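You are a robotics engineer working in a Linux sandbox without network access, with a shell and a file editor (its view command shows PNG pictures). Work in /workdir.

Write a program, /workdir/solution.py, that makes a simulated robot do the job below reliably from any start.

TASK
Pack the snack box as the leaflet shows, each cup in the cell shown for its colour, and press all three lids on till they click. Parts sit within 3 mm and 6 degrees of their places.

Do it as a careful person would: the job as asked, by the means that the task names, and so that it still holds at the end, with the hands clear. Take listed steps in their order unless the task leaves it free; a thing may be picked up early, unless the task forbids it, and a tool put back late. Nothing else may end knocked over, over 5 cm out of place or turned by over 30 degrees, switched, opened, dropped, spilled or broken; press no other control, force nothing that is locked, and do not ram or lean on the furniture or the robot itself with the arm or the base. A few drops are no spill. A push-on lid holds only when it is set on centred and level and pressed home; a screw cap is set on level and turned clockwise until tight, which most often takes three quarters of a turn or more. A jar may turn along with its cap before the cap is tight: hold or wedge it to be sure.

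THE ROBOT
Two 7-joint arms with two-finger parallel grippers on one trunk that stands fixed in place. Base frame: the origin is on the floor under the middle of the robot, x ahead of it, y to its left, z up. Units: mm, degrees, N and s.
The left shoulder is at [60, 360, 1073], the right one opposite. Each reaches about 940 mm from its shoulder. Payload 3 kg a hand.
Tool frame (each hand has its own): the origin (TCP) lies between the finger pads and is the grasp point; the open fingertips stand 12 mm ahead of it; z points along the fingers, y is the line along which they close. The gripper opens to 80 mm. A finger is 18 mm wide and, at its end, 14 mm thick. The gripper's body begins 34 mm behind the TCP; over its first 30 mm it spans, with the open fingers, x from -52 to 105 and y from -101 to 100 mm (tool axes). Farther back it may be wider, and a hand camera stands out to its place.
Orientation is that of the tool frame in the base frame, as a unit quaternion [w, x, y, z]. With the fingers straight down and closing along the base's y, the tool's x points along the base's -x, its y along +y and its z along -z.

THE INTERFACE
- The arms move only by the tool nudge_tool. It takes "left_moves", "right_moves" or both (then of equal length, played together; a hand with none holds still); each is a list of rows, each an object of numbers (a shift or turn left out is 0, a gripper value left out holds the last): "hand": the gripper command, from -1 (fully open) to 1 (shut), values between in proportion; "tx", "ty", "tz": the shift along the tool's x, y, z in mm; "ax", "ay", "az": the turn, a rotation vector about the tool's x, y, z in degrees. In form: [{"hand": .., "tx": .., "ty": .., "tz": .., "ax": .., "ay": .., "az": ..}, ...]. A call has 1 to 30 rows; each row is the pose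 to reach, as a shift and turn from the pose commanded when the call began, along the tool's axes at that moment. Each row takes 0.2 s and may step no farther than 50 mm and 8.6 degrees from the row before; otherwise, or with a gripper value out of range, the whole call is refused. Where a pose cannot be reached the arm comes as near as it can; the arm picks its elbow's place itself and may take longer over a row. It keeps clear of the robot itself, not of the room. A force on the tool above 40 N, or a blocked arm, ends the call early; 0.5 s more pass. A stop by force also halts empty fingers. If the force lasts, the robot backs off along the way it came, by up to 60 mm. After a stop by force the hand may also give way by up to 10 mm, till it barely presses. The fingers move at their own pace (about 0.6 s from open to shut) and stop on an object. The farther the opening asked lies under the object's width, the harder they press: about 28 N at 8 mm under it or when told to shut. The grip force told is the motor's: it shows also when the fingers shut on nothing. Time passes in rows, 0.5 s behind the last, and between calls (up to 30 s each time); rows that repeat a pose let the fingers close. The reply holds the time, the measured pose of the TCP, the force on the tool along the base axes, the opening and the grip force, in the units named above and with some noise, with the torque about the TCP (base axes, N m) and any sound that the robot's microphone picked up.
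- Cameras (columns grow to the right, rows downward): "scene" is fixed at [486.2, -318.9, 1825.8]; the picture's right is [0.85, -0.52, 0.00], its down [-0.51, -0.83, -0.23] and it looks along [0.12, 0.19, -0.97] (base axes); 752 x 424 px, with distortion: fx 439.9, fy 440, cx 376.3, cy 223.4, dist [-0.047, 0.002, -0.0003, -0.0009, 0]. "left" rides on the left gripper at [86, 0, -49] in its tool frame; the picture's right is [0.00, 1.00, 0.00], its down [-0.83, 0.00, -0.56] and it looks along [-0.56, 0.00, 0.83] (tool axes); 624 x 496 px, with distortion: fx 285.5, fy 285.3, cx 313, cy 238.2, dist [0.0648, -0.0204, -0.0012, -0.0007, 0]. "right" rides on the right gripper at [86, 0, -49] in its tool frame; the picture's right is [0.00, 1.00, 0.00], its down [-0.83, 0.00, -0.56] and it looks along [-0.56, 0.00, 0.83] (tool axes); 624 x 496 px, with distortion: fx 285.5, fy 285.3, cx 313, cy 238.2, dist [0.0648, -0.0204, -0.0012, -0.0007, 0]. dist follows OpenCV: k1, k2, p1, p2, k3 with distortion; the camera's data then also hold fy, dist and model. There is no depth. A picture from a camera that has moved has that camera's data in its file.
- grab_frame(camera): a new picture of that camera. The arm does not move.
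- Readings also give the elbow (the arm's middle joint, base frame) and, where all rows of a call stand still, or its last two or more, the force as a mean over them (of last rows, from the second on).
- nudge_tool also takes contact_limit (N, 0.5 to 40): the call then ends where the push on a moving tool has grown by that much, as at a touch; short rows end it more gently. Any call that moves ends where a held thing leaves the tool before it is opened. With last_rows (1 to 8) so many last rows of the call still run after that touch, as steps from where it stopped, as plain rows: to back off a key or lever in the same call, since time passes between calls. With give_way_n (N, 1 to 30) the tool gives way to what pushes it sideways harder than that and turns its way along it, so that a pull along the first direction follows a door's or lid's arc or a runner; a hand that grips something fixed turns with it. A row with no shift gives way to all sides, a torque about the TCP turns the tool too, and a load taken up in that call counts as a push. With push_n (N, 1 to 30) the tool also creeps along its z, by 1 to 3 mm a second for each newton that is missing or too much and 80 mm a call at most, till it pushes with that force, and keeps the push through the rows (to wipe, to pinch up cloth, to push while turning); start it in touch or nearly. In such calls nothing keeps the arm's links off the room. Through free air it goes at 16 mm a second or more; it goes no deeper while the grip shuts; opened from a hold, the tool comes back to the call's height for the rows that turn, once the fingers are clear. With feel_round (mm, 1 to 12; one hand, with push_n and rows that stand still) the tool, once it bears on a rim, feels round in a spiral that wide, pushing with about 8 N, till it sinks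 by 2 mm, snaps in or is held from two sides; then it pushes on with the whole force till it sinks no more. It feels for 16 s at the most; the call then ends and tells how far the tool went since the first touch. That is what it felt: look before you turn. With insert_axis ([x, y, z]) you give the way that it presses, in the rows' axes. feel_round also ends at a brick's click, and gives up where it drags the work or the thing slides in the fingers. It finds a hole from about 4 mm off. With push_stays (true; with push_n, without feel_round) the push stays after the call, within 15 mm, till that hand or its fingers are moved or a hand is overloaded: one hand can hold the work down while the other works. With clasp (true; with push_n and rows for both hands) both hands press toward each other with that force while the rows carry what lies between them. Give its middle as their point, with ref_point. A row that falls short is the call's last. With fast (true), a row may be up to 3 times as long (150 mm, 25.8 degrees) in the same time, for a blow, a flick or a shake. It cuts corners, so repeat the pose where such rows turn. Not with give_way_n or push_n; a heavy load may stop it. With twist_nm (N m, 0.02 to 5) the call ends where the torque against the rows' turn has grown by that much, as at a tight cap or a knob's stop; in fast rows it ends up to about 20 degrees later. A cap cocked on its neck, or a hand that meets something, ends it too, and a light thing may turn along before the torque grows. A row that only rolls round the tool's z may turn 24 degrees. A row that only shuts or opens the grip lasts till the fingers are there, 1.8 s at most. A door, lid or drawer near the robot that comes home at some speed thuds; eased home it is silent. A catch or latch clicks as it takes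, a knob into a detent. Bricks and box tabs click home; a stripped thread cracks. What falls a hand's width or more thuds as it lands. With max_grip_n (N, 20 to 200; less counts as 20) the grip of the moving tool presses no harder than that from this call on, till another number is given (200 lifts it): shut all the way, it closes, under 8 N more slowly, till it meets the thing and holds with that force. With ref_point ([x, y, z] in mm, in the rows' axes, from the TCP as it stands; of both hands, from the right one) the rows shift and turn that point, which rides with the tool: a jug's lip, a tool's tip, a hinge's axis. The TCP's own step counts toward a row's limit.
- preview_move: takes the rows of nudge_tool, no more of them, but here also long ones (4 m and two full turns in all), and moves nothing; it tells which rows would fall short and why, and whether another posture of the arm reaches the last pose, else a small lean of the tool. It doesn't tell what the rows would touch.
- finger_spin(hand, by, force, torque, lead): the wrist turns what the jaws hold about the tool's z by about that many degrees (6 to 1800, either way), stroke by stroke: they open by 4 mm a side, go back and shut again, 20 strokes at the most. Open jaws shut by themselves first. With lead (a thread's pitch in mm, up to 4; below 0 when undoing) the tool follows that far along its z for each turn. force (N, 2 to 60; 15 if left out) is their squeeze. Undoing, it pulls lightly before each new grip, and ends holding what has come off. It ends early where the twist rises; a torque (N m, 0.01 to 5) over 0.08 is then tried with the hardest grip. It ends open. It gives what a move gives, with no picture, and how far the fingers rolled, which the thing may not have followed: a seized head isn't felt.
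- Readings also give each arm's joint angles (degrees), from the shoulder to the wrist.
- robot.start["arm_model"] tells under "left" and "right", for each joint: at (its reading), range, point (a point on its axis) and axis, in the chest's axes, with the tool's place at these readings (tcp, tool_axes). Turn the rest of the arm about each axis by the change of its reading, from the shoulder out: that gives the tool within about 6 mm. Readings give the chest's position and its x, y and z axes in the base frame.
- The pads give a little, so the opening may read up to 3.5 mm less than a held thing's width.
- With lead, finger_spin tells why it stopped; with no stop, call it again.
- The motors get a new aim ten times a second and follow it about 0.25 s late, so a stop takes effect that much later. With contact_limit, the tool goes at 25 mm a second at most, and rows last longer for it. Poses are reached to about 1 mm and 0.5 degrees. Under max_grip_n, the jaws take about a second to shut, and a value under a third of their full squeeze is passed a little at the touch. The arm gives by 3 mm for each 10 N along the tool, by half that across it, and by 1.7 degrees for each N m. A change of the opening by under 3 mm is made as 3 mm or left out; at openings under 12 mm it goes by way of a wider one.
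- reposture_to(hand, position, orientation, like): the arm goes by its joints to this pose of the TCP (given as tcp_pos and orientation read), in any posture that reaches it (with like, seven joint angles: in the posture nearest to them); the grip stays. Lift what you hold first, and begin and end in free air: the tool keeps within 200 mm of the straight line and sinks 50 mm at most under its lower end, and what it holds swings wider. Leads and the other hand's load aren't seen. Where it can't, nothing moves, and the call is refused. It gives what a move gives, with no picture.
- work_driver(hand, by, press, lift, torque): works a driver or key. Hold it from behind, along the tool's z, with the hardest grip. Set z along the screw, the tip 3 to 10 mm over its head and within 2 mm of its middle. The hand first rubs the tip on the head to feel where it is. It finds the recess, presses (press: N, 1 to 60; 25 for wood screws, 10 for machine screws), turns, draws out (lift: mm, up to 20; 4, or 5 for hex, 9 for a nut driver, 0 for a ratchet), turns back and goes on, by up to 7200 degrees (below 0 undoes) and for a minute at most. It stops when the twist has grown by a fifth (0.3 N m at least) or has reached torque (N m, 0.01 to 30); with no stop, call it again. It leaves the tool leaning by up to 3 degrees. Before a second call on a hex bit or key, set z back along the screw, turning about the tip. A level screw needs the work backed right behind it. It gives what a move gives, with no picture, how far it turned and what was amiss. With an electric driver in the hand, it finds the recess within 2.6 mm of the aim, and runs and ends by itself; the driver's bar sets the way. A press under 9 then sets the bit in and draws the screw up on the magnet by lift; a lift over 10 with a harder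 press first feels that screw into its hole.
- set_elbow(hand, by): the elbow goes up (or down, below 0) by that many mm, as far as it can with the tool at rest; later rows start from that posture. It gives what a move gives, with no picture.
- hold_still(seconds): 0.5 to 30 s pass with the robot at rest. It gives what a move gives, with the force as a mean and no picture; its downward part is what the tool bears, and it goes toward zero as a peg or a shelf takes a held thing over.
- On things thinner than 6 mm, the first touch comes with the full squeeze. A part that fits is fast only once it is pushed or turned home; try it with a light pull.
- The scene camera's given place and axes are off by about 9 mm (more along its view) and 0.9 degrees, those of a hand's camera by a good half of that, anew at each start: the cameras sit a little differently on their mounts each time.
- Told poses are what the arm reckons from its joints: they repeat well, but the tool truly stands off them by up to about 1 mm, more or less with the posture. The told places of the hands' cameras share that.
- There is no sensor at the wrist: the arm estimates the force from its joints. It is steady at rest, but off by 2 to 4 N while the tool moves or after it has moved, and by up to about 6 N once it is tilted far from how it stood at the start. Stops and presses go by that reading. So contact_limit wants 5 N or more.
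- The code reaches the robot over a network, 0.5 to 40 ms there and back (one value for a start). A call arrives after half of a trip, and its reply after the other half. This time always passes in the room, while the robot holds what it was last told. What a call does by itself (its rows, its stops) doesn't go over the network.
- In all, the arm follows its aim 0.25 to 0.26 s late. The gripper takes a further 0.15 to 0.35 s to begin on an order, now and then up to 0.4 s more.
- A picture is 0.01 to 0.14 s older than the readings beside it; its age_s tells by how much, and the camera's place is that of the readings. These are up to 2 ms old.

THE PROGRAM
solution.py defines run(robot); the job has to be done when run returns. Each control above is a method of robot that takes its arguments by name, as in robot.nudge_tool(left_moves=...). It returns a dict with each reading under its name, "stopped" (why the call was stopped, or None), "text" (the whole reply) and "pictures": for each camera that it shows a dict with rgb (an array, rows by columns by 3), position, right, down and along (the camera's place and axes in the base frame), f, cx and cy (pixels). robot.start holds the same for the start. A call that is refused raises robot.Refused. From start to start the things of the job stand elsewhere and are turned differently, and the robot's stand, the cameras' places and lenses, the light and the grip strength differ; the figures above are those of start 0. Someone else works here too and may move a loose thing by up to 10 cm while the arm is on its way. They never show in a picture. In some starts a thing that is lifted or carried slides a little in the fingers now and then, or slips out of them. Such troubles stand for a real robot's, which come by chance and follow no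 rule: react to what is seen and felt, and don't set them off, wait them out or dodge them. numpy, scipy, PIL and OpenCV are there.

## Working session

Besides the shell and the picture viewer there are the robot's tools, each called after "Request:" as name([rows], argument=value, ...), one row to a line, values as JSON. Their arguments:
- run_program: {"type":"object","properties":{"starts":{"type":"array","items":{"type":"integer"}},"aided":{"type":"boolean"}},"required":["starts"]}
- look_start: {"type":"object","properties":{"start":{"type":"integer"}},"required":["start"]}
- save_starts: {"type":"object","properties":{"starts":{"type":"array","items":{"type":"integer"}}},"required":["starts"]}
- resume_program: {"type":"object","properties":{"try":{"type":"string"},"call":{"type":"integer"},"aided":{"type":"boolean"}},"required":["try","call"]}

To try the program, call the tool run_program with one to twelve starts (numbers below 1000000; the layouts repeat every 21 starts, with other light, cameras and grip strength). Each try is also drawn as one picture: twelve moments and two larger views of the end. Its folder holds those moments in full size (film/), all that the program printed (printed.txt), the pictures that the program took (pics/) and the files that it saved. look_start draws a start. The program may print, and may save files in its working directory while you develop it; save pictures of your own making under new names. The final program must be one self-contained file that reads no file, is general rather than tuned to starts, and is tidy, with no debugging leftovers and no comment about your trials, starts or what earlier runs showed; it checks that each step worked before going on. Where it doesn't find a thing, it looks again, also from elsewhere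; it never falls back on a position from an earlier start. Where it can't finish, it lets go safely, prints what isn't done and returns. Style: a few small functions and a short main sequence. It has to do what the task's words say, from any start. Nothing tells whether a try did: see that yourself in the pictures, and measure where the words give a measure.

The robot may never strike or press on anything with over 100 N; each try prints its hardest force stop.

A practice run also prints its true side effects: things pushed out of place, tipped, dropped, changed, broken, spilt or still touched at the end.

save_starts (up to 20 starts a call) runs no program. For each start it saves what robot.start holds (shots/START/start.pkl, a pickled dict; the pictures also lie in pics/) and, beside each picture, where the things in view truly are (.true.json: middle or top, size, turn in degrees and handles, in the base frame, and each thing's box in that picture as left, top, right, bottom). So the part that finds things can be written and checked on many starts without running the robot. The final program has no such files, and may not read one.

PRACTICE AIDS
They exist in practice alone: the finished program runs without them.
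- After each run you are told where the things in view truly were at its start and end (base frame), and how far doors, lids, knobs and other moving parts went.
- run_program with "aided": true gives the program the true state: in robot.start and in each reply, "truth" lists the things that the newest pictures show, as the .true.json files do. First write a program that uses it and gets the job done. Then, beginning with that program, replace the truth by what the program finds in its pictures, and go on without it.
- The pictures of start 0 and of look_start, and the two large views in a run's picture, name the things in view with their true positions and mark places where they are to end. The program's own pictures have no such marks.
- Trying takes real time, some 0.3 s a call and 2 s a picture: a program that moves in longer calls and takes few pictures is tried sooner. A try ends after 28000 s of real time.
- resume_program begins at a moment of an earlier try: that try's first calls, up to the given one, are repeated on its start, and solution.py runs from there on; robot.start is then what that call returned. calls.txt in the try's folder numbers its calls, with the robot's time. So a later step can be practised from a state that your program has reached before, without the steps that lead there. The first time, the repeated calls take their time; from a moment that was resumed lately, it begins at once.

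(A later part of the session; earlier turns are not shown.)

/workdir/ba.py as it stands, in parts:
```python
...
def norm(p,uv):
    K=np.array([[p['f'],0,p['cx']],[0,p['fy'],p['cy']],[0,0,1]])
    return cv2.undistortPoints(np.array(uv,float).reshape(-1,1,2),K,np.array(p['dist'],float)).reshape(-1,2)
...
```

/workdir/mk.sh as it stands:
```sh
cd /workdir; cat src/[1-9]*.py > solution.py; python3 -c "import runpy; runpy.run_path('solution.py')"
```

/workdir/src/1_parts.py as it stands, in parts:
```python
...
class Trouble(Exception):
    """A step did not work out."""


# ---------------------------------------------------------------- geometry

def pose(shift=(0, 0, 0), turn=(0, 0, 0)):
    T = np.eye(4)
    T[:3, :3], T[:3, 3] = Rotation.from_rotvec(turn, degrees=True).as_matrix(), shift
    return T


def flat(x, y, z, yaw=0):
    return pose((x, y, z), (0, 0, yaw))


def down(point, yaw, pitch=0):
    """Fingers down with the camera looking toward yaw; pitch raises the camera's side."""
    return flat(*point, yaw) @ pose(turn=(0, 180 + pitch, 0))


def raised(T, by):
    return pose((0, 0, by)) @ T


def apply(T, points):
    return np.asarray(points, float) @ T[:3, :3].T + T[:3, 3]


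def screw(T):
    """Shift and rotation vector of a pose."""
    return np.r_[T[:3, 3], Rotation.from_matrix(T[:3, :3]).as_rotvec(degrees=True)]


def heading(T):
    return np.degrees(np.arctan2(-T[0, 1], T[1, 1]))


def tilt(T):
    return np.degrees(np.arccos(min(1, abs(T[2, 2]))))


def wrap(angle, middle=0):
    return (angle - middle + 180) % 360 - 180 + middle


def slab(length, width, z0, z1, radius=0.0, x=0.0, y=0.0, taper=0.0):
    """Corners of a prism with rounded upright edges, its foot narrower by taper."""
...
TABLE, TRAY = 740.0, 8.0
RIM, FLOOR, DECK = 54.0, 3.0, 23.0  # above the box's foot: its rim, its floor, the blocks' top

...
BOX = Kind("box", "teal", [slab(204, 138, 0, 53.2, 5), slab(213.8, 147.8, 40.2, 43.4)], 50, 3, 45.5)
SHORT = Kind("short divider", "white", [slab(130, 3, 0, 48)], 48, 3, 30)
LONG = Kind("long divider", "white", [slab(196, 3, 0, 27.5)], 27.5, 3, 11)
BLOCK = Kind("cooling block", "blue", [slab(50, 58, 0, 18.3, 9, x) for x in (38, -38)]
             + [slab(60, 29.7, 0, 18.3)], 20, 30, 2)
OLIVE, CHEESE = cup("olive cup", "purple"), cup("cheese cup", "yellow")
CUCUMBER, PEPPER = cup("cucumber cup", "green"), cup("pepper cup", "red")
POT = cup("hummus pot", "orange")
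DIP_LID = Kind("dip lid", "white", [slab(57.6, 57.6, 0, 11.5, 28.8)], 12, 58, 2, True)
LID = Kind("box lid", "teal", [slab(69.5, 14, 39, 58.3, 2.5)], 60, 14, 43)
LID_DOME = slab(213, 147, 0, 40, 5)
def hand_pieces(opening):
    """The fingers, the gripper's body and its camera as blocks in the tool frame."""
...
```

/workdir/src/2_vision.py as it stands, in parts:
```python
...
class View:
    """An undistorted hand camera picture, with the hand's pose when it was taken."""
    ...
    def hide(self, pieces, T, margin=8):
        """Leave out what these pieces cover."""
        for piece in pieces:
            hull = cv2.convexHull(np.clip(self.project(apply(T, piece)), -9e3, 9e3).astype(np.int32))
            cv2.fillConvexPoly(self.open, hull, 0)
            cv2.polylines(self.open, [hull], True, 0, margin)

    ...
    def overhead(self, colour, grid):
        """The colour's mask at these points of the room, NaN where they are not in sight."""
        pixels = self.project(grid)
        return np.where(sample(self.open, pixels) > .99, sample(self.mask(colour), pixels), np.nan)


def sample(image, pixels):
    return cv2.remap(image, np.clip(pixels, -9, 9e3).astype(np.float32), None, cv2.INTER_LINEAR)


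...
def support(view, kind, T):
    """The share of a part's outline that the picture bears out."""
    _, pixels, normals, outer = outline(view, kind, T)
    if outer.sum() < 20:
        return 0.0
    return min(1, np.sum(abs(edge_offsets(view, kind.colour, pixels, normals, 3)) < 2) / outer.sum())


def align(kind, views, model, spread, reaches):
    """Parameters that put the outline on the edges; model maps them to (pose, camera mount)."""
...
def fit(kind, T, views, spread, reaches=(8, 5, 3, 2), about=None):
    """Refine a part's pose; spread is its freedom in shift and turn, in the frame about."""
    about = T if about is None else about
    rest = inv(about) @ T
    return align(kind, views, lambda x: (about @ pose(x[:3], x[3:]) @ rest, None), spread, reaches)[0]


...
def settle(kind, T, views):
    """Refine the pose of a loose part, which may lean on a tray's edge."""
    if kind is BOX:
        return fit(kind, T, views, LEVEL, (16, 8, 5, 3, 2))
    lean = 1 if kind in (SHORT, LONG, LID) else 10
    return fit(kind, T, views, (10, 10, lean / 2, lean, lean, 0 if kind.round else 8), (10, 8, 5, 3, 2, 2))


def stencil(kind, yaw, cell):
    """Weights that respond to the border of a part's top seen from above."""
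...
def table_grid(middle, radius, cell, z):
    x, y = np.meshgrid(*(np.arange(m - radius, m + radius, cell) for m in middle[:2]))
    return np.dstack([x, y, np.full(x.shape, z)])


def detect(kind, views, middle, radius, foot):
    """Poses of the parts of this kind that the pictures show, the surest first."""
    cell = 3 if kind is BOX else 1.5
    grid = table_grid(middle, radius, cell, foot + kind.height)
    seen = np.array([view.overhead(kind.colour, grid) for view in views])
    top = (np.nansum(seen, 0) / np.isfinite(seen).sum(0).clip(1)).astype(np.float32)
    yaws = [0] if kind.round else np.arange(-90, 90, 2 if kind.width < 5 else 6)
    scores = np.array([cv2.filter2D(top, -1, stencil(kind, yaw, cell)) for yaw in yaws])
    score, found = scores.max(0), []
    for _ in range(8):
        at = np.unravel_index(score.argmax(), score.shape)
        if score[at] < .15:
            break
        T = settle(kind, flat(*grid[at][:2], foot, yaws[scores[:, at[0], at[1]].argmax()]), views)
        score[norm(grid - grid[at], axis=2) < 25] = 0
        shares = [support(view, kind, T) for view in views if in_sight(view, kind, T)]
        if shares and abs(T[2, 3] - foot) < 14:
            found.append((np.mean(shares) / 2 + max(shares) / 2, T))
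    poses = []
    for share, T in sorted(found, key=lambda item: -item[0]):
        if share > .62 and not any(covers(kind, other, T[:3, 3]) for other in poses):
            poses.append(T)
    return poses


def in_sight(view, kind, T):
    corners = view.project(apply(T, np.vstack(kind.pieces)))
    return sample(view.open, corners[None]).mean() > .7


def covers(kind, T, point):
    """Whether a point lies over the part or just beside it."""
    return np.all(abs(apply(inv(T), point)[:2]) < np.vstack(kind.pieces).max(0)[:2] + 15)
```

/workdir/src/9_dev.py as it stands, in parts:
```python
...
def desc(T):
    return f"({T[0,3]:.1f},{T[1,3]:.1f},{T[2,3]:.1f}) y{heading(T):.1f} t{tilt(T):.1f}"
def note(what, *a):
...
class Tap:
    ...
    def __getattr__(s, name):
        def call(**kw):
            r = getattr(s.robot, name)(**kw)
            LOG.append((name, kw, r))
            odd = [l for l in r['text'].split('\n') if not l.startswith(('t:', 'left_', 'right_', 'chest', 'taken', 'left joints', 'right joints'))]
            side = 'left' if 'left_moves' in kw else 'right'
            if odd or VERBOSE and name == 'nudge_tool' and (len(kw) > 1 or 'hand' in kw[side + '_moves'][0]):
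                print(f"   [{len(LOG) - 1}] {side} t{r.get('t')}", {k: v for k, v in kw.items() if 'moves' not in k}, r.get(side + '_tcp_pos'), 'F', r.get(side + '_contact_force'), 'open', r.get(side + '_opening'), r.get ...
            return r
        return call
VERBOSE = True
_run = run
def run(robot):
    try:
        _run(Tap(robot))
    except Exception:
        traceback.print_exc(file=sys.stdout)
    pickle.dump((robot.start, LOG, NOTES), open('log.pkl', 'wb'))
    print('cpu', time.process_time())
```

```bash
cd /workdir && python3 - <<'E'
s=open('src/1_parts.py').read()
s=s.replace("RIM, FLOOR, DECK = 54.0, 3.0, 23.0","RIM, FLOOR, DECK = 54.0, 4.0, 24.0")
s=s.replace("+ [slab(60, 29.7, 0, 18.3)], 20, 30, 2)","+ [slab(60, 29.7, 0, 18.3)], 20, 30, 10)")
open('src/1_parts.py','w').write(s)
E
cat > src/3_arm.py <<'E'

# ---------------------------------------------------------------- moving

ROW = ("tx", "ty", "tz", "ax", "ay", "az")
CLEAR = TABLE + 82  # all that stands on the table ends below this height
AIM = 34  # the camera looks across the fingers at this angle


class Arm:
    """One arm with its gripper and camera."""

    def __init__(self, robot, side):
        self.robot, self.side, self.sign = robot, side, 1 if side == "left" else -1
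        self.read(robot.start)
        picture, camera = robot.start["pictures"][side], np.eye(4)
        camera[:3] = np.transpose([picture[key] for key in ("right", "down", "along", "position")])
        self.mount = pose(*screw(inv(self.pose) @ camera).reshape(2, 3))
        self.shoulder = np.add(robot.start["chest position"], robot.start["arm_model"][side]["point"][1])
        self.calibrated, self.clicked, self.load = False, False, None

    def read(self, reply):
        w, x, y, z = reply[f"{self.side}_orientation"]
        turn = Rotation.from_quat([x, y, z, w]).as_rotvec(degrees=True)
        self.pose = pose(reply[f"{self.side}_tcp_pos"], turn)
        self.opening = reply[f"{self.side}_opening"]

    def send(self, rows, **options):
        """Play rows; True where they ended at a touch that was asked for."""
        reply = self.robot.nudge_tool(**{f"{self.side}_moves": rows}, **options)
        self.read(reply)
        self.clicked |= any(sound in str(reply.get("heard")) for sound in ("snap", "click"))
        stop = reply["stopped"]
        if self.load and self.opening < self.load.kind.width - 4 or stop and "left the tool" in stop:
            raise Slip(f"a part slipped out of the {self.side} hand")
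        if stop and "as was asked" not in stop:
            raise Trouble(stop)
        return bool(stop)

    def yaw(self, T):
        """The hand's heading, counted so that the wrist never turns through its stop."""
        return wrap(heading(T), -65 * self.sign)

    def bearing(self, point):
        return np.degrees(np.arctan2(point[1] - self.shoulder[1], point[0] - self.shoulder[0]))

    def strain(self, T):
        """How far a pose lies beyond easy reach, in mm and degrees of the wrist."""
        along, out = T[:3, 2], T[:3, 3] - 207 * T[:3, 2] - self.shoulder
        across = out - (out @ along) * along
        twist = self.yaw(T) - self.bearing(T[:3, 3]) + 45 * self.sign
        return max(0, norm(out - 88 * across / norm(across)) - 706) + max(0, abs(twist) - 152)

    def move(self, goal, pace=40, **options):
        """Go straight to a pose, pace mm to a row; True where a touch ended the move."""
        for _ in range(6):
            start, way = self.pose, goal[:3, 3] - self.pose[:3, 3]
            swing = self.yaw(goal) - self.yaw(start)
            lean = screw(inv(flat(0, 0, 0, swing) @ start) @ goal)[3:]
            count = 1 + int(max(norm(way) / pace, (abs(swing) + norm(lean)) / 8))
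            rows = []
            for part in np.r_[1:count + 1, count][:30] / count:
                T = flat(0, 0, 0, swing * part) @ start @ pose(turn=lean * part)
                T[:3, 3] = start[:3, 3] + way * part
                rows.append(dict(zip(ROW, screw(inv(start) @ T).tolist())))
            if self.send(rows, **options):
                return True
            if count < 30:
                break
        return False

    def trim(self, goal):
        """Go to a pose nearby, as exactly as the arm can."""
        for _ in range(3):
            if gap(self.pose, goal) < .5:
                break
            self.move(goal, 15)
        if gap(self.pose, goal) > 4:
            raise Trouble(f"the {self.side} arm falls short of a pose")

    def travel(self, goal, below=12, pace=40):
        """Go to a pose by a way on which what hangs below the hand clears the table's things."""
        here, low = self.pose, CLEAR + below
        near = norm(here[:2, 3] - goal[:2, 3]) < 25 and abs(self.yaw(here) - self.yaw(goal)) < 15
        way = [] if near else [raised(T, low - T[2, 3]) for T in (here, goal) if T[2, 3] < low - 2]
        for T in way + [goal]:
            self.move(T, pace)

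    def grip(self, opening):
        self.load = None
        self.send([{"hand": float(np.clip(1 - opening / 40, -1, 1))}] * 3)

    def look(self):
        view = View(self.robot.grab_frame(camera=self.side)["pictures"][self.side], self)
        return view

    def aimed(self, point, yaw, slant, distance):
        """The pose from which the camera looks at a point, that far off the vertical."""
        T = down((0, 0, 0), yaw, AIM - slant)
        return pose(point - apply(T @ self.mount, (0, 0, distance))) @ T

    def vantage(self, point, distance, turns=(0, -60, -120, -170, 60), steepest=10):
        """A steep view of a point that is in easy reach."""
        def cost(choice):
            T = self.aimed(point, *choice)
            return self.strain(T) + choice[1] + abs(self.yaw(T) - self.yaw(self.pose)) / 30

        return self.aimed(point, *min(((self.bearing(point) + turn * self.sign, slant,
                                        distance + max(0, slant - AIM) * 5)
                                       for turn in turns for slant in range(steepest, 65, 5)), key=cost))

    def look_from(self, T):
        if self.load:
            self.travel(T, self.load.below, 25)
            return self.look()
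        if self.opening < 75:
            self.move(raised(self.pose, max(0, CLEAR + 12 - self.pose[2, 3])))
            self.grip(80)
        self.travel(T)
        return self.look()

    def park(self):
        self.travel(down((430, 420 * self.sign, TABLE + 230), 0))
E
python3 - <<'E'
s=open('/workdir/src/1_parts.py').read()
s=s.replace('''    """A step did not work out."""
''','''    """A step did not work out."""


class Slip(Trouble):
    """A part left the fingers."""
''')
s=s.replace('''def heading(T):''','''def gap(A, B):
    """How far two poses lie apart, a degree counting as a millimetre."""
    return norm(screw(inv(A) @ B))


def heading(T):''')
open('/workdir/src/1_parts.py','w').write(s)
s=open('/workdir/src/2_vision.py').read()
old=s[s.index("def detect("):s.index("def in_sight")]
new='''def candidates(kind, views, middle, radius, foot):
    """Rough poses at which the pictures suggest a part of this kind."""
    cell = 3 if kind is BOX else 1.5
    grid = table_grid(middle, radius, cell, foot + kind.height)
    seen = np.array([view.overhead(kind.colour, grid) for view in views])
    top = (np.nansum(seen, 0) / np.isfinite(seen).sum(0).clip(1)).astype(np.float32)
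    yaws = [0] if kind.round else np.arange(-90, 90, 2 if kind.width < 5 else 6)
    scores = np.array([cv2.filter2D(top, -1, stencil(kind, yaw, cell)) for yaw in yaws])
    score = scores.max(0)
    for _ in range(8):
        at = np.unravel_index(score.argmax(), score.shape)
        if score[at] < .15:
            break
        yield flat(*grid[at][:2], foot, yaws[scores[:, at[0], at[1]].argmax()])
        score[norm(grid - grid[at], axis=2) < 25] = 0


def belief(kind, T, views):
    shares = [support(view, kind, T) for view in views if in_sight(view, kind, T)] or [0]
    return np.mean(shares) / 2 + max(shares) / 2


def detect(kinds, views, middle, radius, foot=TABLE + TRAY):
    """The parts of these kinds that the pictures show, as (kind, pose), the surest first."""
    found = [(kind, settle(kind, T, views))
             for kind in kinds for T in candidates(kind, views, middle, radius, foot)]
    found = [(belief(kind, T, views), kind, T) for kind, T in found if abs(T[2, 3] - foot) < 14]
    parts = []
    for share, kind, T in sorted(found, key=lambda item: -item[0]):
        if share > .62 and not any(covers(*part, T[:3, 3]) for part in parts):
            parts.append((kind, T))
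    return parts


'''
s=s.replace(old,new)
open('/workdir/src/2_vision.py','w').write(s)
E
cat > src/4_job.py <<'E'

# ---------------------------------------------------------------- the table

class Bench:
    """Both arms and what they have found out about the table."""

    def __init__(self, robot):
        self.left, self.right = self.arms = Arm(robot, "left"), Arm(robot, "right")
        self.box, self.loose, self.packed, self.views = None, [], [], []

    def use(self, arm):
        """Take the other arm out of this one's way."""
        other = self.left if arm is self.right else self.right
        if other.pose[1, 3] * other.sign < 380:
            other.park()
        return arm

    def arm_for(self, T):
        return self.use(self.left if T[1, 3] > self.box[1, 3] else self.right)

    def obstacles(self, but=None):
        """Points on the top edges of all things but the one at that pose."""
        things = self.loose + [(kind, self.box @ slot) for kind, slot in self.packed]
        return np.vstack([apply(T, top_edges(kind)) for kind, T in things
                          if but is None or gap(T, but) > 1] + [apply(self.box, top_edges(BOX))])

    def in_box(self, T):
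        return np.all(abs(apply(inv(self.box), T[:3, 3])[:2]) < (112, 79))

    def forget(self, kind, T):
        self.loose = [(k, other) for k, other in self.loose
                      if k.colour != kind.colour or not covers(kind, T, other[:3, 3])]


def top_edges(kind):
    rings = [piece[len(piece) // 2:] for piece in kind.pieces + [LID_DOME] * (kind is LID)]
    return np.vstack([np.linspace(a, b, 1 + int(norm(a - b) / 4), endpoint=False)
                      for ring in rings for a, b in zip(ring, np.roll(ring, 1, axis=0))])


def room(hand, opening, obstacles):
    """The least distance of the hand from the obstacles, negative where it would hit one."""
    points = apply(inv(hand), obstacles)
    return min(np.maximum(piece.min(0) - points, points - piece.max(0)).max(1).min()
               for piece in hand_pieces(opening))


def find_box(bench, arm):
    """Look for the box where it was last seen, then from farther away."""
    spots = [(650, 0, 380), (520, 0, 380), (780, 0, 380), (650, 150 * arm.sign, 380)]
    if bench.box is not None:
        spots.insert(0, (*bench.box[:2, 3], 230))
    for x, y, distance in spots:
        view = arm.look_from(arm.vantage(np.array([x, y, TABLE + 40]), distance))
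        if bench.box is not None and arm.calibrated and track_box(bench, view):
            return view
        for _, T in detect([BOX], [view], (x, y), 350, TABLE):
            ahead = 90 if bench.box is None else heading(bench.box)
            bench.box = T @ flat(0, 0, 0, 180 * (abs(wrap(heading(T) - ahead)) > 90))
            return view
    raise Trouble("the box is not to be seen")


def track_box(bench, view):
    T = fit(BOX, bench.box, [view], (3, 3, 0, 0, 0, 2))
    if support(view, BOX, T) > .55:
        bench.box = T
    return bench.box is T


def calibrate(bench, arm):
    """Find how the camera sits on the hand from several views of the box."""
    bench.use(arm)
    told = arm.mount
    for _ in range(3):
        find_box(bench, arm)
        middle = apply(bench.box, (0, 0, 40))
        aside = apply(flat(0, 0, 0, arm.bearing(middle)), (0, 130, 0))
        views = [arm.look_from(arm.vantage(middle + side * aside, distance, [turn], slant))
                 for turn, slant, distance, side in (
                     (60, 20, 210, 0), (0, 34, 300, 0), (0, 20, 250, 1), (0, 20, 250, -1),
                     (0, 4, 190, 0), (-60, 20, 210, 0), (-120, 14, 230, 0), (-170, 20, 210, 0))]
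        box, arm.mount = align(
            BOX, views, lambda x: (flat(*bench.box[:2, 3], TABLE, heading(bench.box)) @ flat(*x[:4]),
                                   told @ pose(x[4:7], x[7:])),
            (15, 15, 1, 3, 6, 6, 12, 1, 1, 1), (30, 20, 12, 8, 5, 3, 2, 2))
        note("calib", BOX, box, views)
        if min(support(view, BOX, box) for view in views) > .6:
            bench.box, arm.calibrated = box, True
            bench.views += views
            return
        arm.mount = told
    raise Trouble(f"the {arm.side} camera's pictures of the box do not agree")


LOOSE = (SHORT, LONG, BLOCK, OLIVE, CHEESE, CUCUMBER, PEPPER, POT, DIP_LID, LID)


def survey(bench, arm):
    """Look over this arm's side of the table and note the loose parts there."""
    bench.use(arm)
    x, y = bench.box[:2, 3] + (30, 290 * arm.sign)
    spots = [np.array([x + dx, y + dy * arm.sign, TABLE])
             for dx, dy in ((-130, -70), (-90, 90), (90, 70), (70, -70))]
    views = [arm.look_from(arm.vantage(spot, 330, [0])) for spot in spots]
    bench.views += views
    bench.loose = [(kind, T) for kind, T in bench.loose if (T[1, 3] - bench.box[1, 3]) * arm.sign < 0]
    for kind, T in detect(LOOSE, views, (x, y), 380):
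        if not bench.in_box(T):
            bench.forget(kind, T)
            bench.loose.append((kind, T))
    note("loose", [(k.name, desc(T)) for k, T in bench.loose])


def locate(bench, kind):
    """The arm that is to fetch a part of this kind, its view of it and the part's pose."""
    for attempt in range(2):
        guesses = [T for k, T in bench.loose if k is kind]
        for guess in sorted(guesses, key=lambda T: norm(T[:2, 3] - bench.box[:2, 3])):
            arm = bench.arm_for(guess)
            view = arm.look_from(arm.vantage(apply(guess, (0, 0, kind.height)), 200))
            bench.forget(kind, guess)
            found = [T for k, T in detect([k for k in LOOSE if k.colour == kind.colour], [view], guess[:2, 3], 200)
                     if k is kind and not bench.in_box(T)]
            if found:
                T = min(found, key=lambda T: norm(T[:2, 3] - guess[:2, 3]))
                bench.forget(kind, T)
                bench.loose.append((kind, T))
                return arm, view, T
        for arm in bench.arms:
            survey(bench, arm)
    raise Lost(f"no {kind.name} is to be seen")


class Lost(Trouble):
    pass


# ---------------------------------------------------------------- making the box reachable

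def overreach(bench, box):
    """How far the box's cells lie beyond the reach of upright hands."""
    cells = apply(box, list(product((-67, 67), (-34, 34), [0])))
    return max(0, max(norm((cells - arm.shoulder)[:, :2], axis=1).max() for arm in bench.arms) - 775)


def free_place(bench):
    """The nearest pose of the box, on bare table, at which both arms reach all its cells."""
    grid = table_grid(bench.box[:2, 3], 450, 5, TABLE)
    seen = np.nan_to_num([view.overhead("wood", grid) for view in bench.views]).max(0)
    under_box = np.all(abs(apply(inv(bench.box), grid)[..., :2]) < (122, 89), axis=2)
    taken = cv2.medianBlur(((seen < .5) & ~under_box).astype(np.float32), 3)
    foot = np.array(list(product(np.linspace(-116, 116, 30), np.linspace(-83, 83, 22), [0])))

    def cost(step):
        stages = [pose((step[0] * part, step[1] * part, 0)) @ bench.box @ flat(0, 0, 0, step[2] * part)
                  for part in (.5, 1)]
        blocked = sum(sample(taken, (apply(T, foot) - grid[0, 0])[None, :, :2] / 5).sum() for T in stages)
        return overreach(bench, stages[1]) + 1.5 * blocked + .15 * norm(step[:2]) + .4 * abs(step[2])

    x, y, turn = min(product(range(-250, 30, 10), range(-120, 121, 10), (-24, -12, 0, 12, 24)), key=cost)
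    return pose((x, y, 0)) @ bench.box @ flat(0, 0, 0, turn)


def bring_box(bench):
    """Slide a box that stands too far away nearer, holding it by its wall."""
    goal = free_place(bench)
    note("bring", desc(bench.box), overreach(bench, bench.box), desc(goal), overreach(bench, goal))
    if overreach(bench, bench.box) - overreach(bench, goal) < 8:
        return
    holds = [down((x, y, BOX.tips + 12), yaw + flip) for flip in (0, 180)
             for x, y, yaw in ((0, 67.5, 0), (0, -67.5, 0), (100.5, 30, 90), (-100.5, -30, 90),
                               (100.5, -30, 90), (-100.5, 30, 90))]

    def cost(choice):
        arm, grasp = choice
        return sum(10 * arm.strain(raised(T @ grasp, 30)) + abs(arm.yaw(T @ grasp)) / 30
                   + (T @ grasp)[0, 3] / 30 + abs(grasp[0, 3]) / 30 for T in (bench.box, goal))

    arm, grasp = min(product(bench.arms, holds), key=cost)
    find_box(bench, bench.use(arm))
    arm.travel(raised(bench.box @ grasp, 30))
    arm.grip(24)
    track_box(bench, arm.look())
    if not arm.move(bench.box @ grasp, 6, contact_limit=7):
        arm.grip(0)
        arm.move(raised(goal @ grasp, .5), 10, contact_limit=12)
        bench.box = flat(*(arm.pose @ inv(grasp))[:2, 3], bench.box[2, 3], heading(arm.pose @ inv(grasp)))
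        arm.grip(24)
    arm.move(raised(arm.pose, 40))
    note("box", BOX, bench.box, [find_box(bench, arm)], goal)


# ---------------------------------------------------------------- picking and placing

@dataclass
class Load:
    """A part in the fingers: its pose in the tool frame, as gripped and as the camera saw it."""
    kind: Kind
    held: np.ndarray
    seen: np.ndarray

    @property
    def below(self):
        return self.held[2, 3] + 5


def upright(T):
    return T if tilt(T) > 4 else flat(*T[:3, 3], heading(T))


def hold(kind, pitch=0):
    """The hand's pose on a part that it holds."""
    a = np.radians(pitch)
    return down((-16 * (kind is LONG), 0, kind.tips + 12 * np.cos(a) + 9 * abs(np.sin(a))), 0, pitch)


def plan_drop(bench, arm, kind, held, slot):
    """What the best turn of the part in its place costs, and the place so turned."""
    def cost(T):
        hand = bench.box @ T @ inv(held)
        return 3 * arm.strain(raised(hand, 50)) + abs(wrap(arm.yaw(hand) - arm.bearing(hand[:3, 3]))) / 30

    best = min((slot @ flat(0, 0, 0, turn) for turn in ((45, 135, 225, 315) if kind.round else (0, 180))), key=cost)
    return cost(best), best


def plan_grasp(bench, arm, kind, T, slot):
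    """The turn of the part's frame and the hold that leave the hand most room."""
    obstacles, T = bench.obstacles(but=T), upright(T)

    def cost(choice):
        turn, pitch = choice
        hand = T @ flat(0, 0, 0, turn) @ hold(kind, pitch)
        return (3 * arm.strain(raised(hand, 25)) + 3 * arm.strain(hand) + .3 * abs(pitch)
                + 3 * max(0, 6 - room(hand, kind.width + 16, obstacles))
                + plan_drop(bench, arm, kind, inv(hold(kind, pitch)), slot)[0]
                + 15 * abs(hand[2, 1]) + 15 * max(0, -hand[2, 0]) + abs(arm.yaw(hand)) / 90)

    turn, pitch = min(product(range(0, 360, 15 if kind.round else 180),
                              (0, 10, 20, 30, 38) if kind.round else (0, 10, 20)), key=cost)
    return flat(0, 0, 0, turn), hold(kind, pitch)


def in_hand(arm, view, kind, held):
    """The part's pose in the tool frame as the camera shows it, or None."""
    spread = (4, .7, 4, 2, 8, 0) if kind.round else (3, .4, 3, .4, 3, .4)
    T = fit(kind, arm.pose @ held, [view], spread, (20, 12, 8, 5, 3, 2, 2), about=arm.pose)
    note("held", kind, T, [view], arm.pose @ held)
    return inv(arm.pose) @ T


def pick(bench, kind, slot):
    """Take a part of this kind; gives the arm that holds it."""
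    arm, first, T = locate(bench, kind)
    turn, grasp = plan_grasp(bench, arm, kind, T, slot)
    arm.travel(raised(upright(T) @ turn @ grasp, 55))
    second = arm.look()
    T = settle(kind, T, [first, second])
    note("pick", kind, T, [first, second])
    if min(support(view, kind, T) for view in (first, second)) < .55:
        raise Trouble(f"the {kind.name} is no longer where it was")
    goal = upright(T) @ turn @ grasp
    arm.grip(kind.width + 16)
    arm.trim(raised(goal, 24))
    if arm.move(goal, 6, contact_limit=7):
        raise Trouble(f"the fingers met something at the {kind.name}")
    arm.trim(goal)
    held = inv(grasp) @ pose((screw(inv(goal) @ arm.pose) * (1, 0, 1, 0, 0, 0))[:3])
    arm.grip(kind.width - 9)
    if abs(arm.opening - kind.width) > 4:
        raise Trouble(f"the fingers missed the {kind.name}")
    bench.forget(kind, T)
    arm.load = Load(kind, inv(grasp), in_hand(arm, arm.look(), kind, inv(grasp)))
    return arm


def place(bench, arm, slot, drop):
    kind, load = arm.load.kind, arm.load
    slot = plan_drop(bench, arm, kind, load.held, slot)[1]
    hover = (RIM + 22 if kind.round or kind is LID else RIM + 10) - slot[2, 3]
    arm.travel(raised(bench.box @ slot @ inv(load.held), hover), load.below, 25)
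    view = arm.look()
    slide = in_hand(arm, view, kind, load.seen) @ inv(load.seen)
    note("slide", screw(slide))
    held = slide @ load.held
    view.hide(kind.pieces, arm.pose @ held)
    track_box(bench, view)
    note("box", BOX, bench.box, [view])
    goal = bench.box @ slot @ inv(held)
    arm.trim(raised(goal, hover - 5))
    arm.move(raised(goal, drop), 5, contact_limit=7)
    note("short by", arm.pose[2, 3] - goal[2, 3], arm.pose[:2, 3] - goal[:2, 3])
    arm.look()
    arm.grip(kind.width + (6 if kind is BLOCK else 9))
    arm.move(raised(arm.pose, 45), 15)


def press(bench, arm, kind, slot):
    top = apply(bench.box @ slot, (0, 0, kind.height + 12))
    T = down(top, heading(arm.pose))
    arm.grip(0)
    arm.trim(raised(T, 14))
    arm.clicked = False
    arm.move(raised(T, -4), 1, contact_limit=5)
    for force in (8, 11, 14, 18, 23, 30):
        note("press", force, arm.clicked, arm.pose[2, 3] - T[2, 3])
        if not arm.clicked:
            arm.send([{}] * 6, push_n=force)
    arm.move(raised(T, 30), 15)


def check(bench, arm, kind, slot):
    view = arm.look_from(arm.vantage(apply(bench.box @ slot, (0, 0, kind.height)), 200, steepest=0))
    if not track_box(bench, view) and kind is not LID:
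        view = find_box(bench, arm)
    note("box", BOX, bench.box, [view])
    T = fit(kind, bench.box @ slot, [view], (3, 3, .5, .5, .5, 3), (8, 5, 3, 2))
    note("after", kind, T, [view], bench.box @ slot)


def pack(bench, kind, slot, drop):
    for attempt in range(4):
        try:
            arm = pick(bench, kind, slot)
            place(bench, arm, slot, drop)
            if kind in (DIP_LID, LID):
                press(bench, arm, kind, slot)
            bench.packed.append((kind, slot))
            return check(bench, arm, kind, slot)
        except Lost as trouble:
            print("LOST", trouble)
            return
        except Trouble as trouble:
            print("TROUBLE", kind.name, trouble)
            for arm in bench.arms:
                if isinstance(trouble, Slip) and arm.load:
                    bench.loose.append((kind, flat(*arm.pose[:2, 3], TABLE + TRAY)))
                    arm.load = None
                    arm.look()
                elif arm.opening < 75:
                    arm.grip(min(80, arm.opening + 9))
                if arm.pose[2, 3] < CLEAR + 30:
                    arm.move(raised(arm.pose, 50))


STEPS = ([(SHORT, flat(x, 0, FLOOR, 90), 1) for x in (33, -33)]
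         + [(BLOCK, flat(x, 0, FLOOR, 90), drop) for x, drop in ((-66.3, 42), (0, 24), (66.3, 42))]
         + [(LONG, flat(0, 0, DECK), 1)]
         + [(kind, flat(x, y, DECK), 1) for kind, x, y in (
             (OLIVE, -66.3, 33.3), (CHEESE, 66.3, -33.3), (CUCUMBER, 66.3, 33.3), (PEPPER, -66.3, -33.3),
             (POT, 0, 33.3), (POT, 0, -33.3))]
         + [(DIP_LID, flat(0, y, DECK + 36), 2) for y in (33.3, -33.3)]
         + [(LID, flat(0, 0, 45), 2)])


def run(robot):
    bench = Bench(robot)
    for arm in bench.arms:
        calibrate(bench, arm)
        survey(bench, arm)
    bring_box(bench)
    for step in STEPS:
        pack(bench, *step)
    for arm in bench.arms:
        arm.park()
E
python3 - <<'E'
s=open('/workdir/src/9_dev.py').read()
s=s.replace("VERBOSE = True","VERBOSE = False")
s=s.replace("""' / '.join(odd)[:230])""","""' / '.join(odd).replace(': the force on the tool changed by as much as was asked', ' TOUCH').split('; the commanded')[0][:230])""")
s=s.replace("    print('cpu', time.process_time())","    print('cpu', time.process_time(), '\\n' + ' ' * 3000)")
open('/workdir/src/9_dev.py','w').write(s)
E
sh mk.sh
```

```text
(no output)
```

Request:
run_program(starts=[0,2,5,19], aided=true)

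```text
start 0: the program ran to its end; ended at 56 s after 38 calls; force stops 0; side effects: none; picture: runs/008_start0/film.png
truly, at the start (base frame, mm): snack box middle [687.0, -25.0, 767.0], turned 174.0 degrees; cooling block middle [591.0, 368.0, 758.0], turned -136.0 degrees; cooling block middle [619.0, 245.0, 758.0], turned -99.0 degrees; cooling block middle [606.0, 158.0, 758.0], turned -99.0 degrees; short divider middle [630.0, -246.0, 772.0], turned -1.0 degrees; short divider middle [630.0, -286.0, 772.0], turned -1.0 degrees; long divider middle [671.0, -206.0, 762.0], turned -1.0 degrees; pepper cup middle [685.0, -454.0, 770.0], turned 17.0 degrees; cucumber cup middle [544.0, -344.0, 768.0], turned -172.0 degrees; cheese cup middle [675.0, -349.0, 770.0], turned -91.0 degrees; olive cup middle [590.0, -431.0, 770.0], turned -91.0 degrees; hummus pot middle [768.0, -334.0, 770.0], turned -94.0 degrees; hummus pot middle [758.0, -433.0, 770.0], turned -91.0 degrees; dip lid middle [846.0, -351.0, 754.0], turned -91.0 degrees; dip lid middle [845.0, -434.0, 754.0], turned -91.0 degrees; snack box lid middle [789.0, 218.0, 778.0], turned -99.0 degrees
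truly, at the end (base frame, mm): snack box middle [687.0, -25.0, 767.0], turned 174.0 degrees; cooling block middle [591.0, 368.0, 758.0], turned -136.0 degrees; cooling block middle [619.0, 245.0, 758.0], turned -99.0 degrees; cooling block middle [606.0, 158.0, 758.0], turned -99.0 degrees; short divider middle [630.0, -246.0, 772.0], turned -1.0 degrees; short divider middle [630.0, -286.0, 772.0], turned -1.0 degrees; long divider middle [671.0, -206.0, 762.0], turned -1.0 degrees; pepper cup middle [685.0, -454.0, 770.0], turned 17.0 degrees; cucumber cup middle [544.0, -344.0, 768.0], turned -172.0 degrees; cheese cup middle [675.0, -349.0, 770.0], turned -91.0 degrees; olive cup middle [590.0, -431.0, 770.0], turned -91.0 degrees; hummus pot middle [768.0, -334.0, 770.0], turned -94.0 degrees; hummus pot middle [758.0, -433.0, 770.0], turned -91.0 degrees; dip lid middle [846.0, -351.0, 754.0], turned -91.0 degrees; dip lid middle [845.0, -434.0, 754.0], turned -91.0 degrees; snack box lid middle [789.0, 218.0, 778.0], turned -99.0 degrees

start 2: the program ran to its end; ended at 796 s after 580 calls; force stops 0; side effects: none; picture: runs/008_start2/film.png
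truly, at the start (base frame, mm): snack box middle [662.0, 85.0, 767.0], turned -101.0 degrees; cooling block middle [562.0, 459.0, 758.0], turned -59.0 degrees; cooling block middle [568.0, 353.0, 758.0], turned -90.0 degrees; cooling block middle [569.0, 265.0, 758.0], turned -90.0 degrees; short divider middle [560.0, -145.0, 772.0], turned 0.0 degrees; short divider middle [560.0, -185.0, 772.0], turned 0.0 degrees; long divider middle [600.0, -105.0, 762.0], turned 0.0 degrees; pepper cup middle [606.0, -330.0, 770.0], turned -90.0 degrees; cucumber cup middle [705.0, -149.0, 770.0], turned -2.0 degrees; cheese cup middle [606.0, -247.0, 770.0], turned -90.0 degrees; olive cup middle [467.0, -257.0, 766.0], turned -121.0 degrees; hummus pot middle [674.0, -223.0, 770.0], turned 91.0 degrees; hummus pot middle [690.0, -330.0, 770.0], turned -90.0 degrees; dip lid middle [889.0, -263.0, 746.0], turned 10.0 degrees; dip lid middle [826.0, -350.0, 751.0], turned 99.0 degrees; snack box lid middle [750.0, 355.0, 778.0], turned 84.0 degrees
truly, at the end (base frame, mm): snack box middle [624.0, 55.0, 767.0], turned -101.0 degrees; cooling block middle [637.0, 121.0, 754.0], turned -101.0 degrees; cooling block middle [624.0, 55.0, 754.0], turned -101.0 degrees; cooling block middle [612.0, -11.0, 754.0], turned -100.0 degrees; short divider middle [630.0, 87.0, 768.0], turned -11.0 degrees; short divider middle [618.0, 23.0, 768.0], turned -11.0 degrees; long divider middle [624.0, 55.0, 778.0], turned 79.0 degrees; pepper cup middle [643.0, -14.0, 786.0], turned -56.0 degrees; cucumber cup middle [604.0, 127.0, 786.0], turned 31.0 degrees; cheese cup middle [667.0, 112.0, 786.0], turned -57.0 degrees; olive cup middle [581.0, -1.0, 786.0], turned -87.0 degrees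; hummus pot middle [593.0, 62.0, 786.0], turned 125.0 degrees; hummus pot middle [656.0, 47.0, 786.0], turned -49.0 degrees; dip lid middle [656.0, 47.0, 805.0], turned -30.0 degrees; dip lid middle [593.0, 62.0, 806.0], turned 134.0 degrees; snack box lid middle [624.0, 55.0, 814.0], turned -101.0 degrees

start 5: the program ran to its end; ended at 762 s after 569 calls; force stops 0; side effects: none; picture: runs/008_start5/film.png
truly, at the start (base frame, mm): snack box middle [722.0, 107.0, 767.0], turned 178.0 degrees; cooling block middle [673.0, 461.0, 758.0], turned -97.0 degrees; cooling block middle [663.0, 374.0, 758.0], turned -97.0 degrees; cooling block middle [652.0, 287.0, 758.0], turned -97.0 degrees; short divider middle [653.0, -162.0, 772.0], turned 0.0 degrees; short divider middle [654.0, -202.0, 772.0], turned 0.0 degrees; long divider middle [693.0, -122.0, 762.0], turned 0.0 degrees; pepper cup middle [700.0, -347.0, 770.0], turned -90.0 degrees; cucumber cup middle [585.0, -252.0, 770.0], turned -140.0 degrees; cheese cup middle [780.0, -269.0, 770.0], turned 31.0 degrees; olive cup middle [616.0, -347.0, 770.0], turned -90.0 degrees; hummus pot middle [778.0, -174.0, 770.0], turned -68.0 degrees; hummus pot middle [784.0, -346.0, 770.0], turned -90.0 degrees; dip lid middle [876.0, -37.0, 746.0], turned 110.0 degrees; dip lid middle [872.0, -346.0, 754.0], turned -90.0 degrees; snack box lid middle [833.0, 353.0, 778.0], turned -97.0 degrees
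truly, at the end (base frame, mm): snack box middle [673.0, 17.0, 767.0], turned 179.0 degrees; cooling block middle [607.0, 17.0, 754.0], turned 180.0 degrees; cooling block middle [675.0, 18.0, 754.0], turned -180.0 degrees; cooling block middle [740.0, 17.0, 754.0], turned 180.0 degrees; short divider middle [641.0, 18.0, 768.0], turned 89.0 degrees; short divider middle [706.0, 17.0, 768.0], turned 89.0 degrees; long divider middle [673.0, 18.0, 778.0], turned -1.0 degrees; pepper cup middle [740.0, 51.0, 786.0], turned -47.0 degrees; cucumber cup middle [606.0, -17.0, 786.0], turned -95.0 degrees; cheese cup middle [608.0, 49.0, 786.0], turned 46.0 degrees; olive cup middle [739.0, -15.0, 786.0], turned -44.0 degrees; hummus pot middle [680.0, -8.0, 786.0], turned -19.0 degrees; hummus pot middle [675.0, 51.0, 786.0], turned -46.0 degrees; dip lid middle [811.0, -21.0, 746.0], turned 42.0 degrees; dip lid middle [872.0, -346.0, 754.0], turned -90.0 degrees; snack box lid middle [659.0, 4.0, 821.0], turned 178.0 degrees

start 19: the program ran to its end; ended at 76 s after 56 calls; force stops 0; side effects: none; picture: runs/008_start19/film.png
truly, at the start (base frame, mm): snack box middle [811.0, 60.0, 767.0], turned -97.0 degrees; cooling block middle [667.0, 430.0, 758.0], turned -92.0 degrees; cooling block middle [664.0, 342.0, 758.0], turned -92.0 degrees; cooling block middle [640.0, 240.0, 758.0], turned -77.0 degrees; short divider middle [660.0, -145.0, 772.0], turned 0.0 degrees; short divider middle [660.0, -185.0, 772.0], turned 0.0 degrees; long divider middle [700.0, -105.0, 762.0], turned 0.0 degrees; pepper cup middle [706.0, -330.0, 770.0], turned -90.0 degrees; cucumber cup middle [622.0, -247.0, 770.0], turned -90.0 degrees;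 cheese cup middle [706.0, -247.0, 770.0], turned -90.0 degrees; olive cup middle [570.0, -346.0, 767.0], turned 19.0 degrees; hummus pot middle [790.0, -247.0, 770.0], turned -90.0 degrees; hummus pot middle [790.0, -330.0, 770.0], turned -90.0 degrees; dip lid middle [918.0, -245.0, 753.0], turned 66.0 degrees; dip lid middle [899.0, -335.0, 754.0], turned 70.0 degrees; snack box lid middle [836.0, 336.0, 778.0], turned -92.0 degrees
truly, at the end (base frame, mm): snack box middle [811.0, 60.0, 767.0], turned -97.0 degrees; cooling block middle [667.0, 430.0, 758.0], turned -92.0 degrees; cooling block middle [664.0, 342.0, 758.0], turned -92.0 degrees; cooling block middle [640.0, 240.0, 758.0], turned -77.0 degrees; short divider middle [660.0, -145.0, 772.0], turned 0.0 degrees; short divider middle [660.0, -185.0, 772.0], turned 0.0 degrees; long divider middle [700.0, -105.0, 762.0], turned 0.0 degrees; pepper cup middle [706.0, -330.0, 770.0], turned -90.0 degrees; cucumber cup middle [622.0, -247.0, 770.0], turned -90.0 degrees; cheese cup middle [706.0, -247.0, 770.0], turned -90.0 degrees; olive cup middle [570.0, -346.0, 767.0], turned 19.0 degrees; hummus pot middle [790.0, -247.0, 770.0], turned -90.0 degrees; hummus pot middle [790.0, -330.0, 770.0], turned -90.0 degrees; dip lid middle [918.0, -245.0, 753.0], turned 66.0 degrees; dip lid middle [899.0, -335.0, 754.0], turned 70.0 degrees; snack box lid middle [836.0, 336.0, 778.0], turned -92.0 degrees
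```

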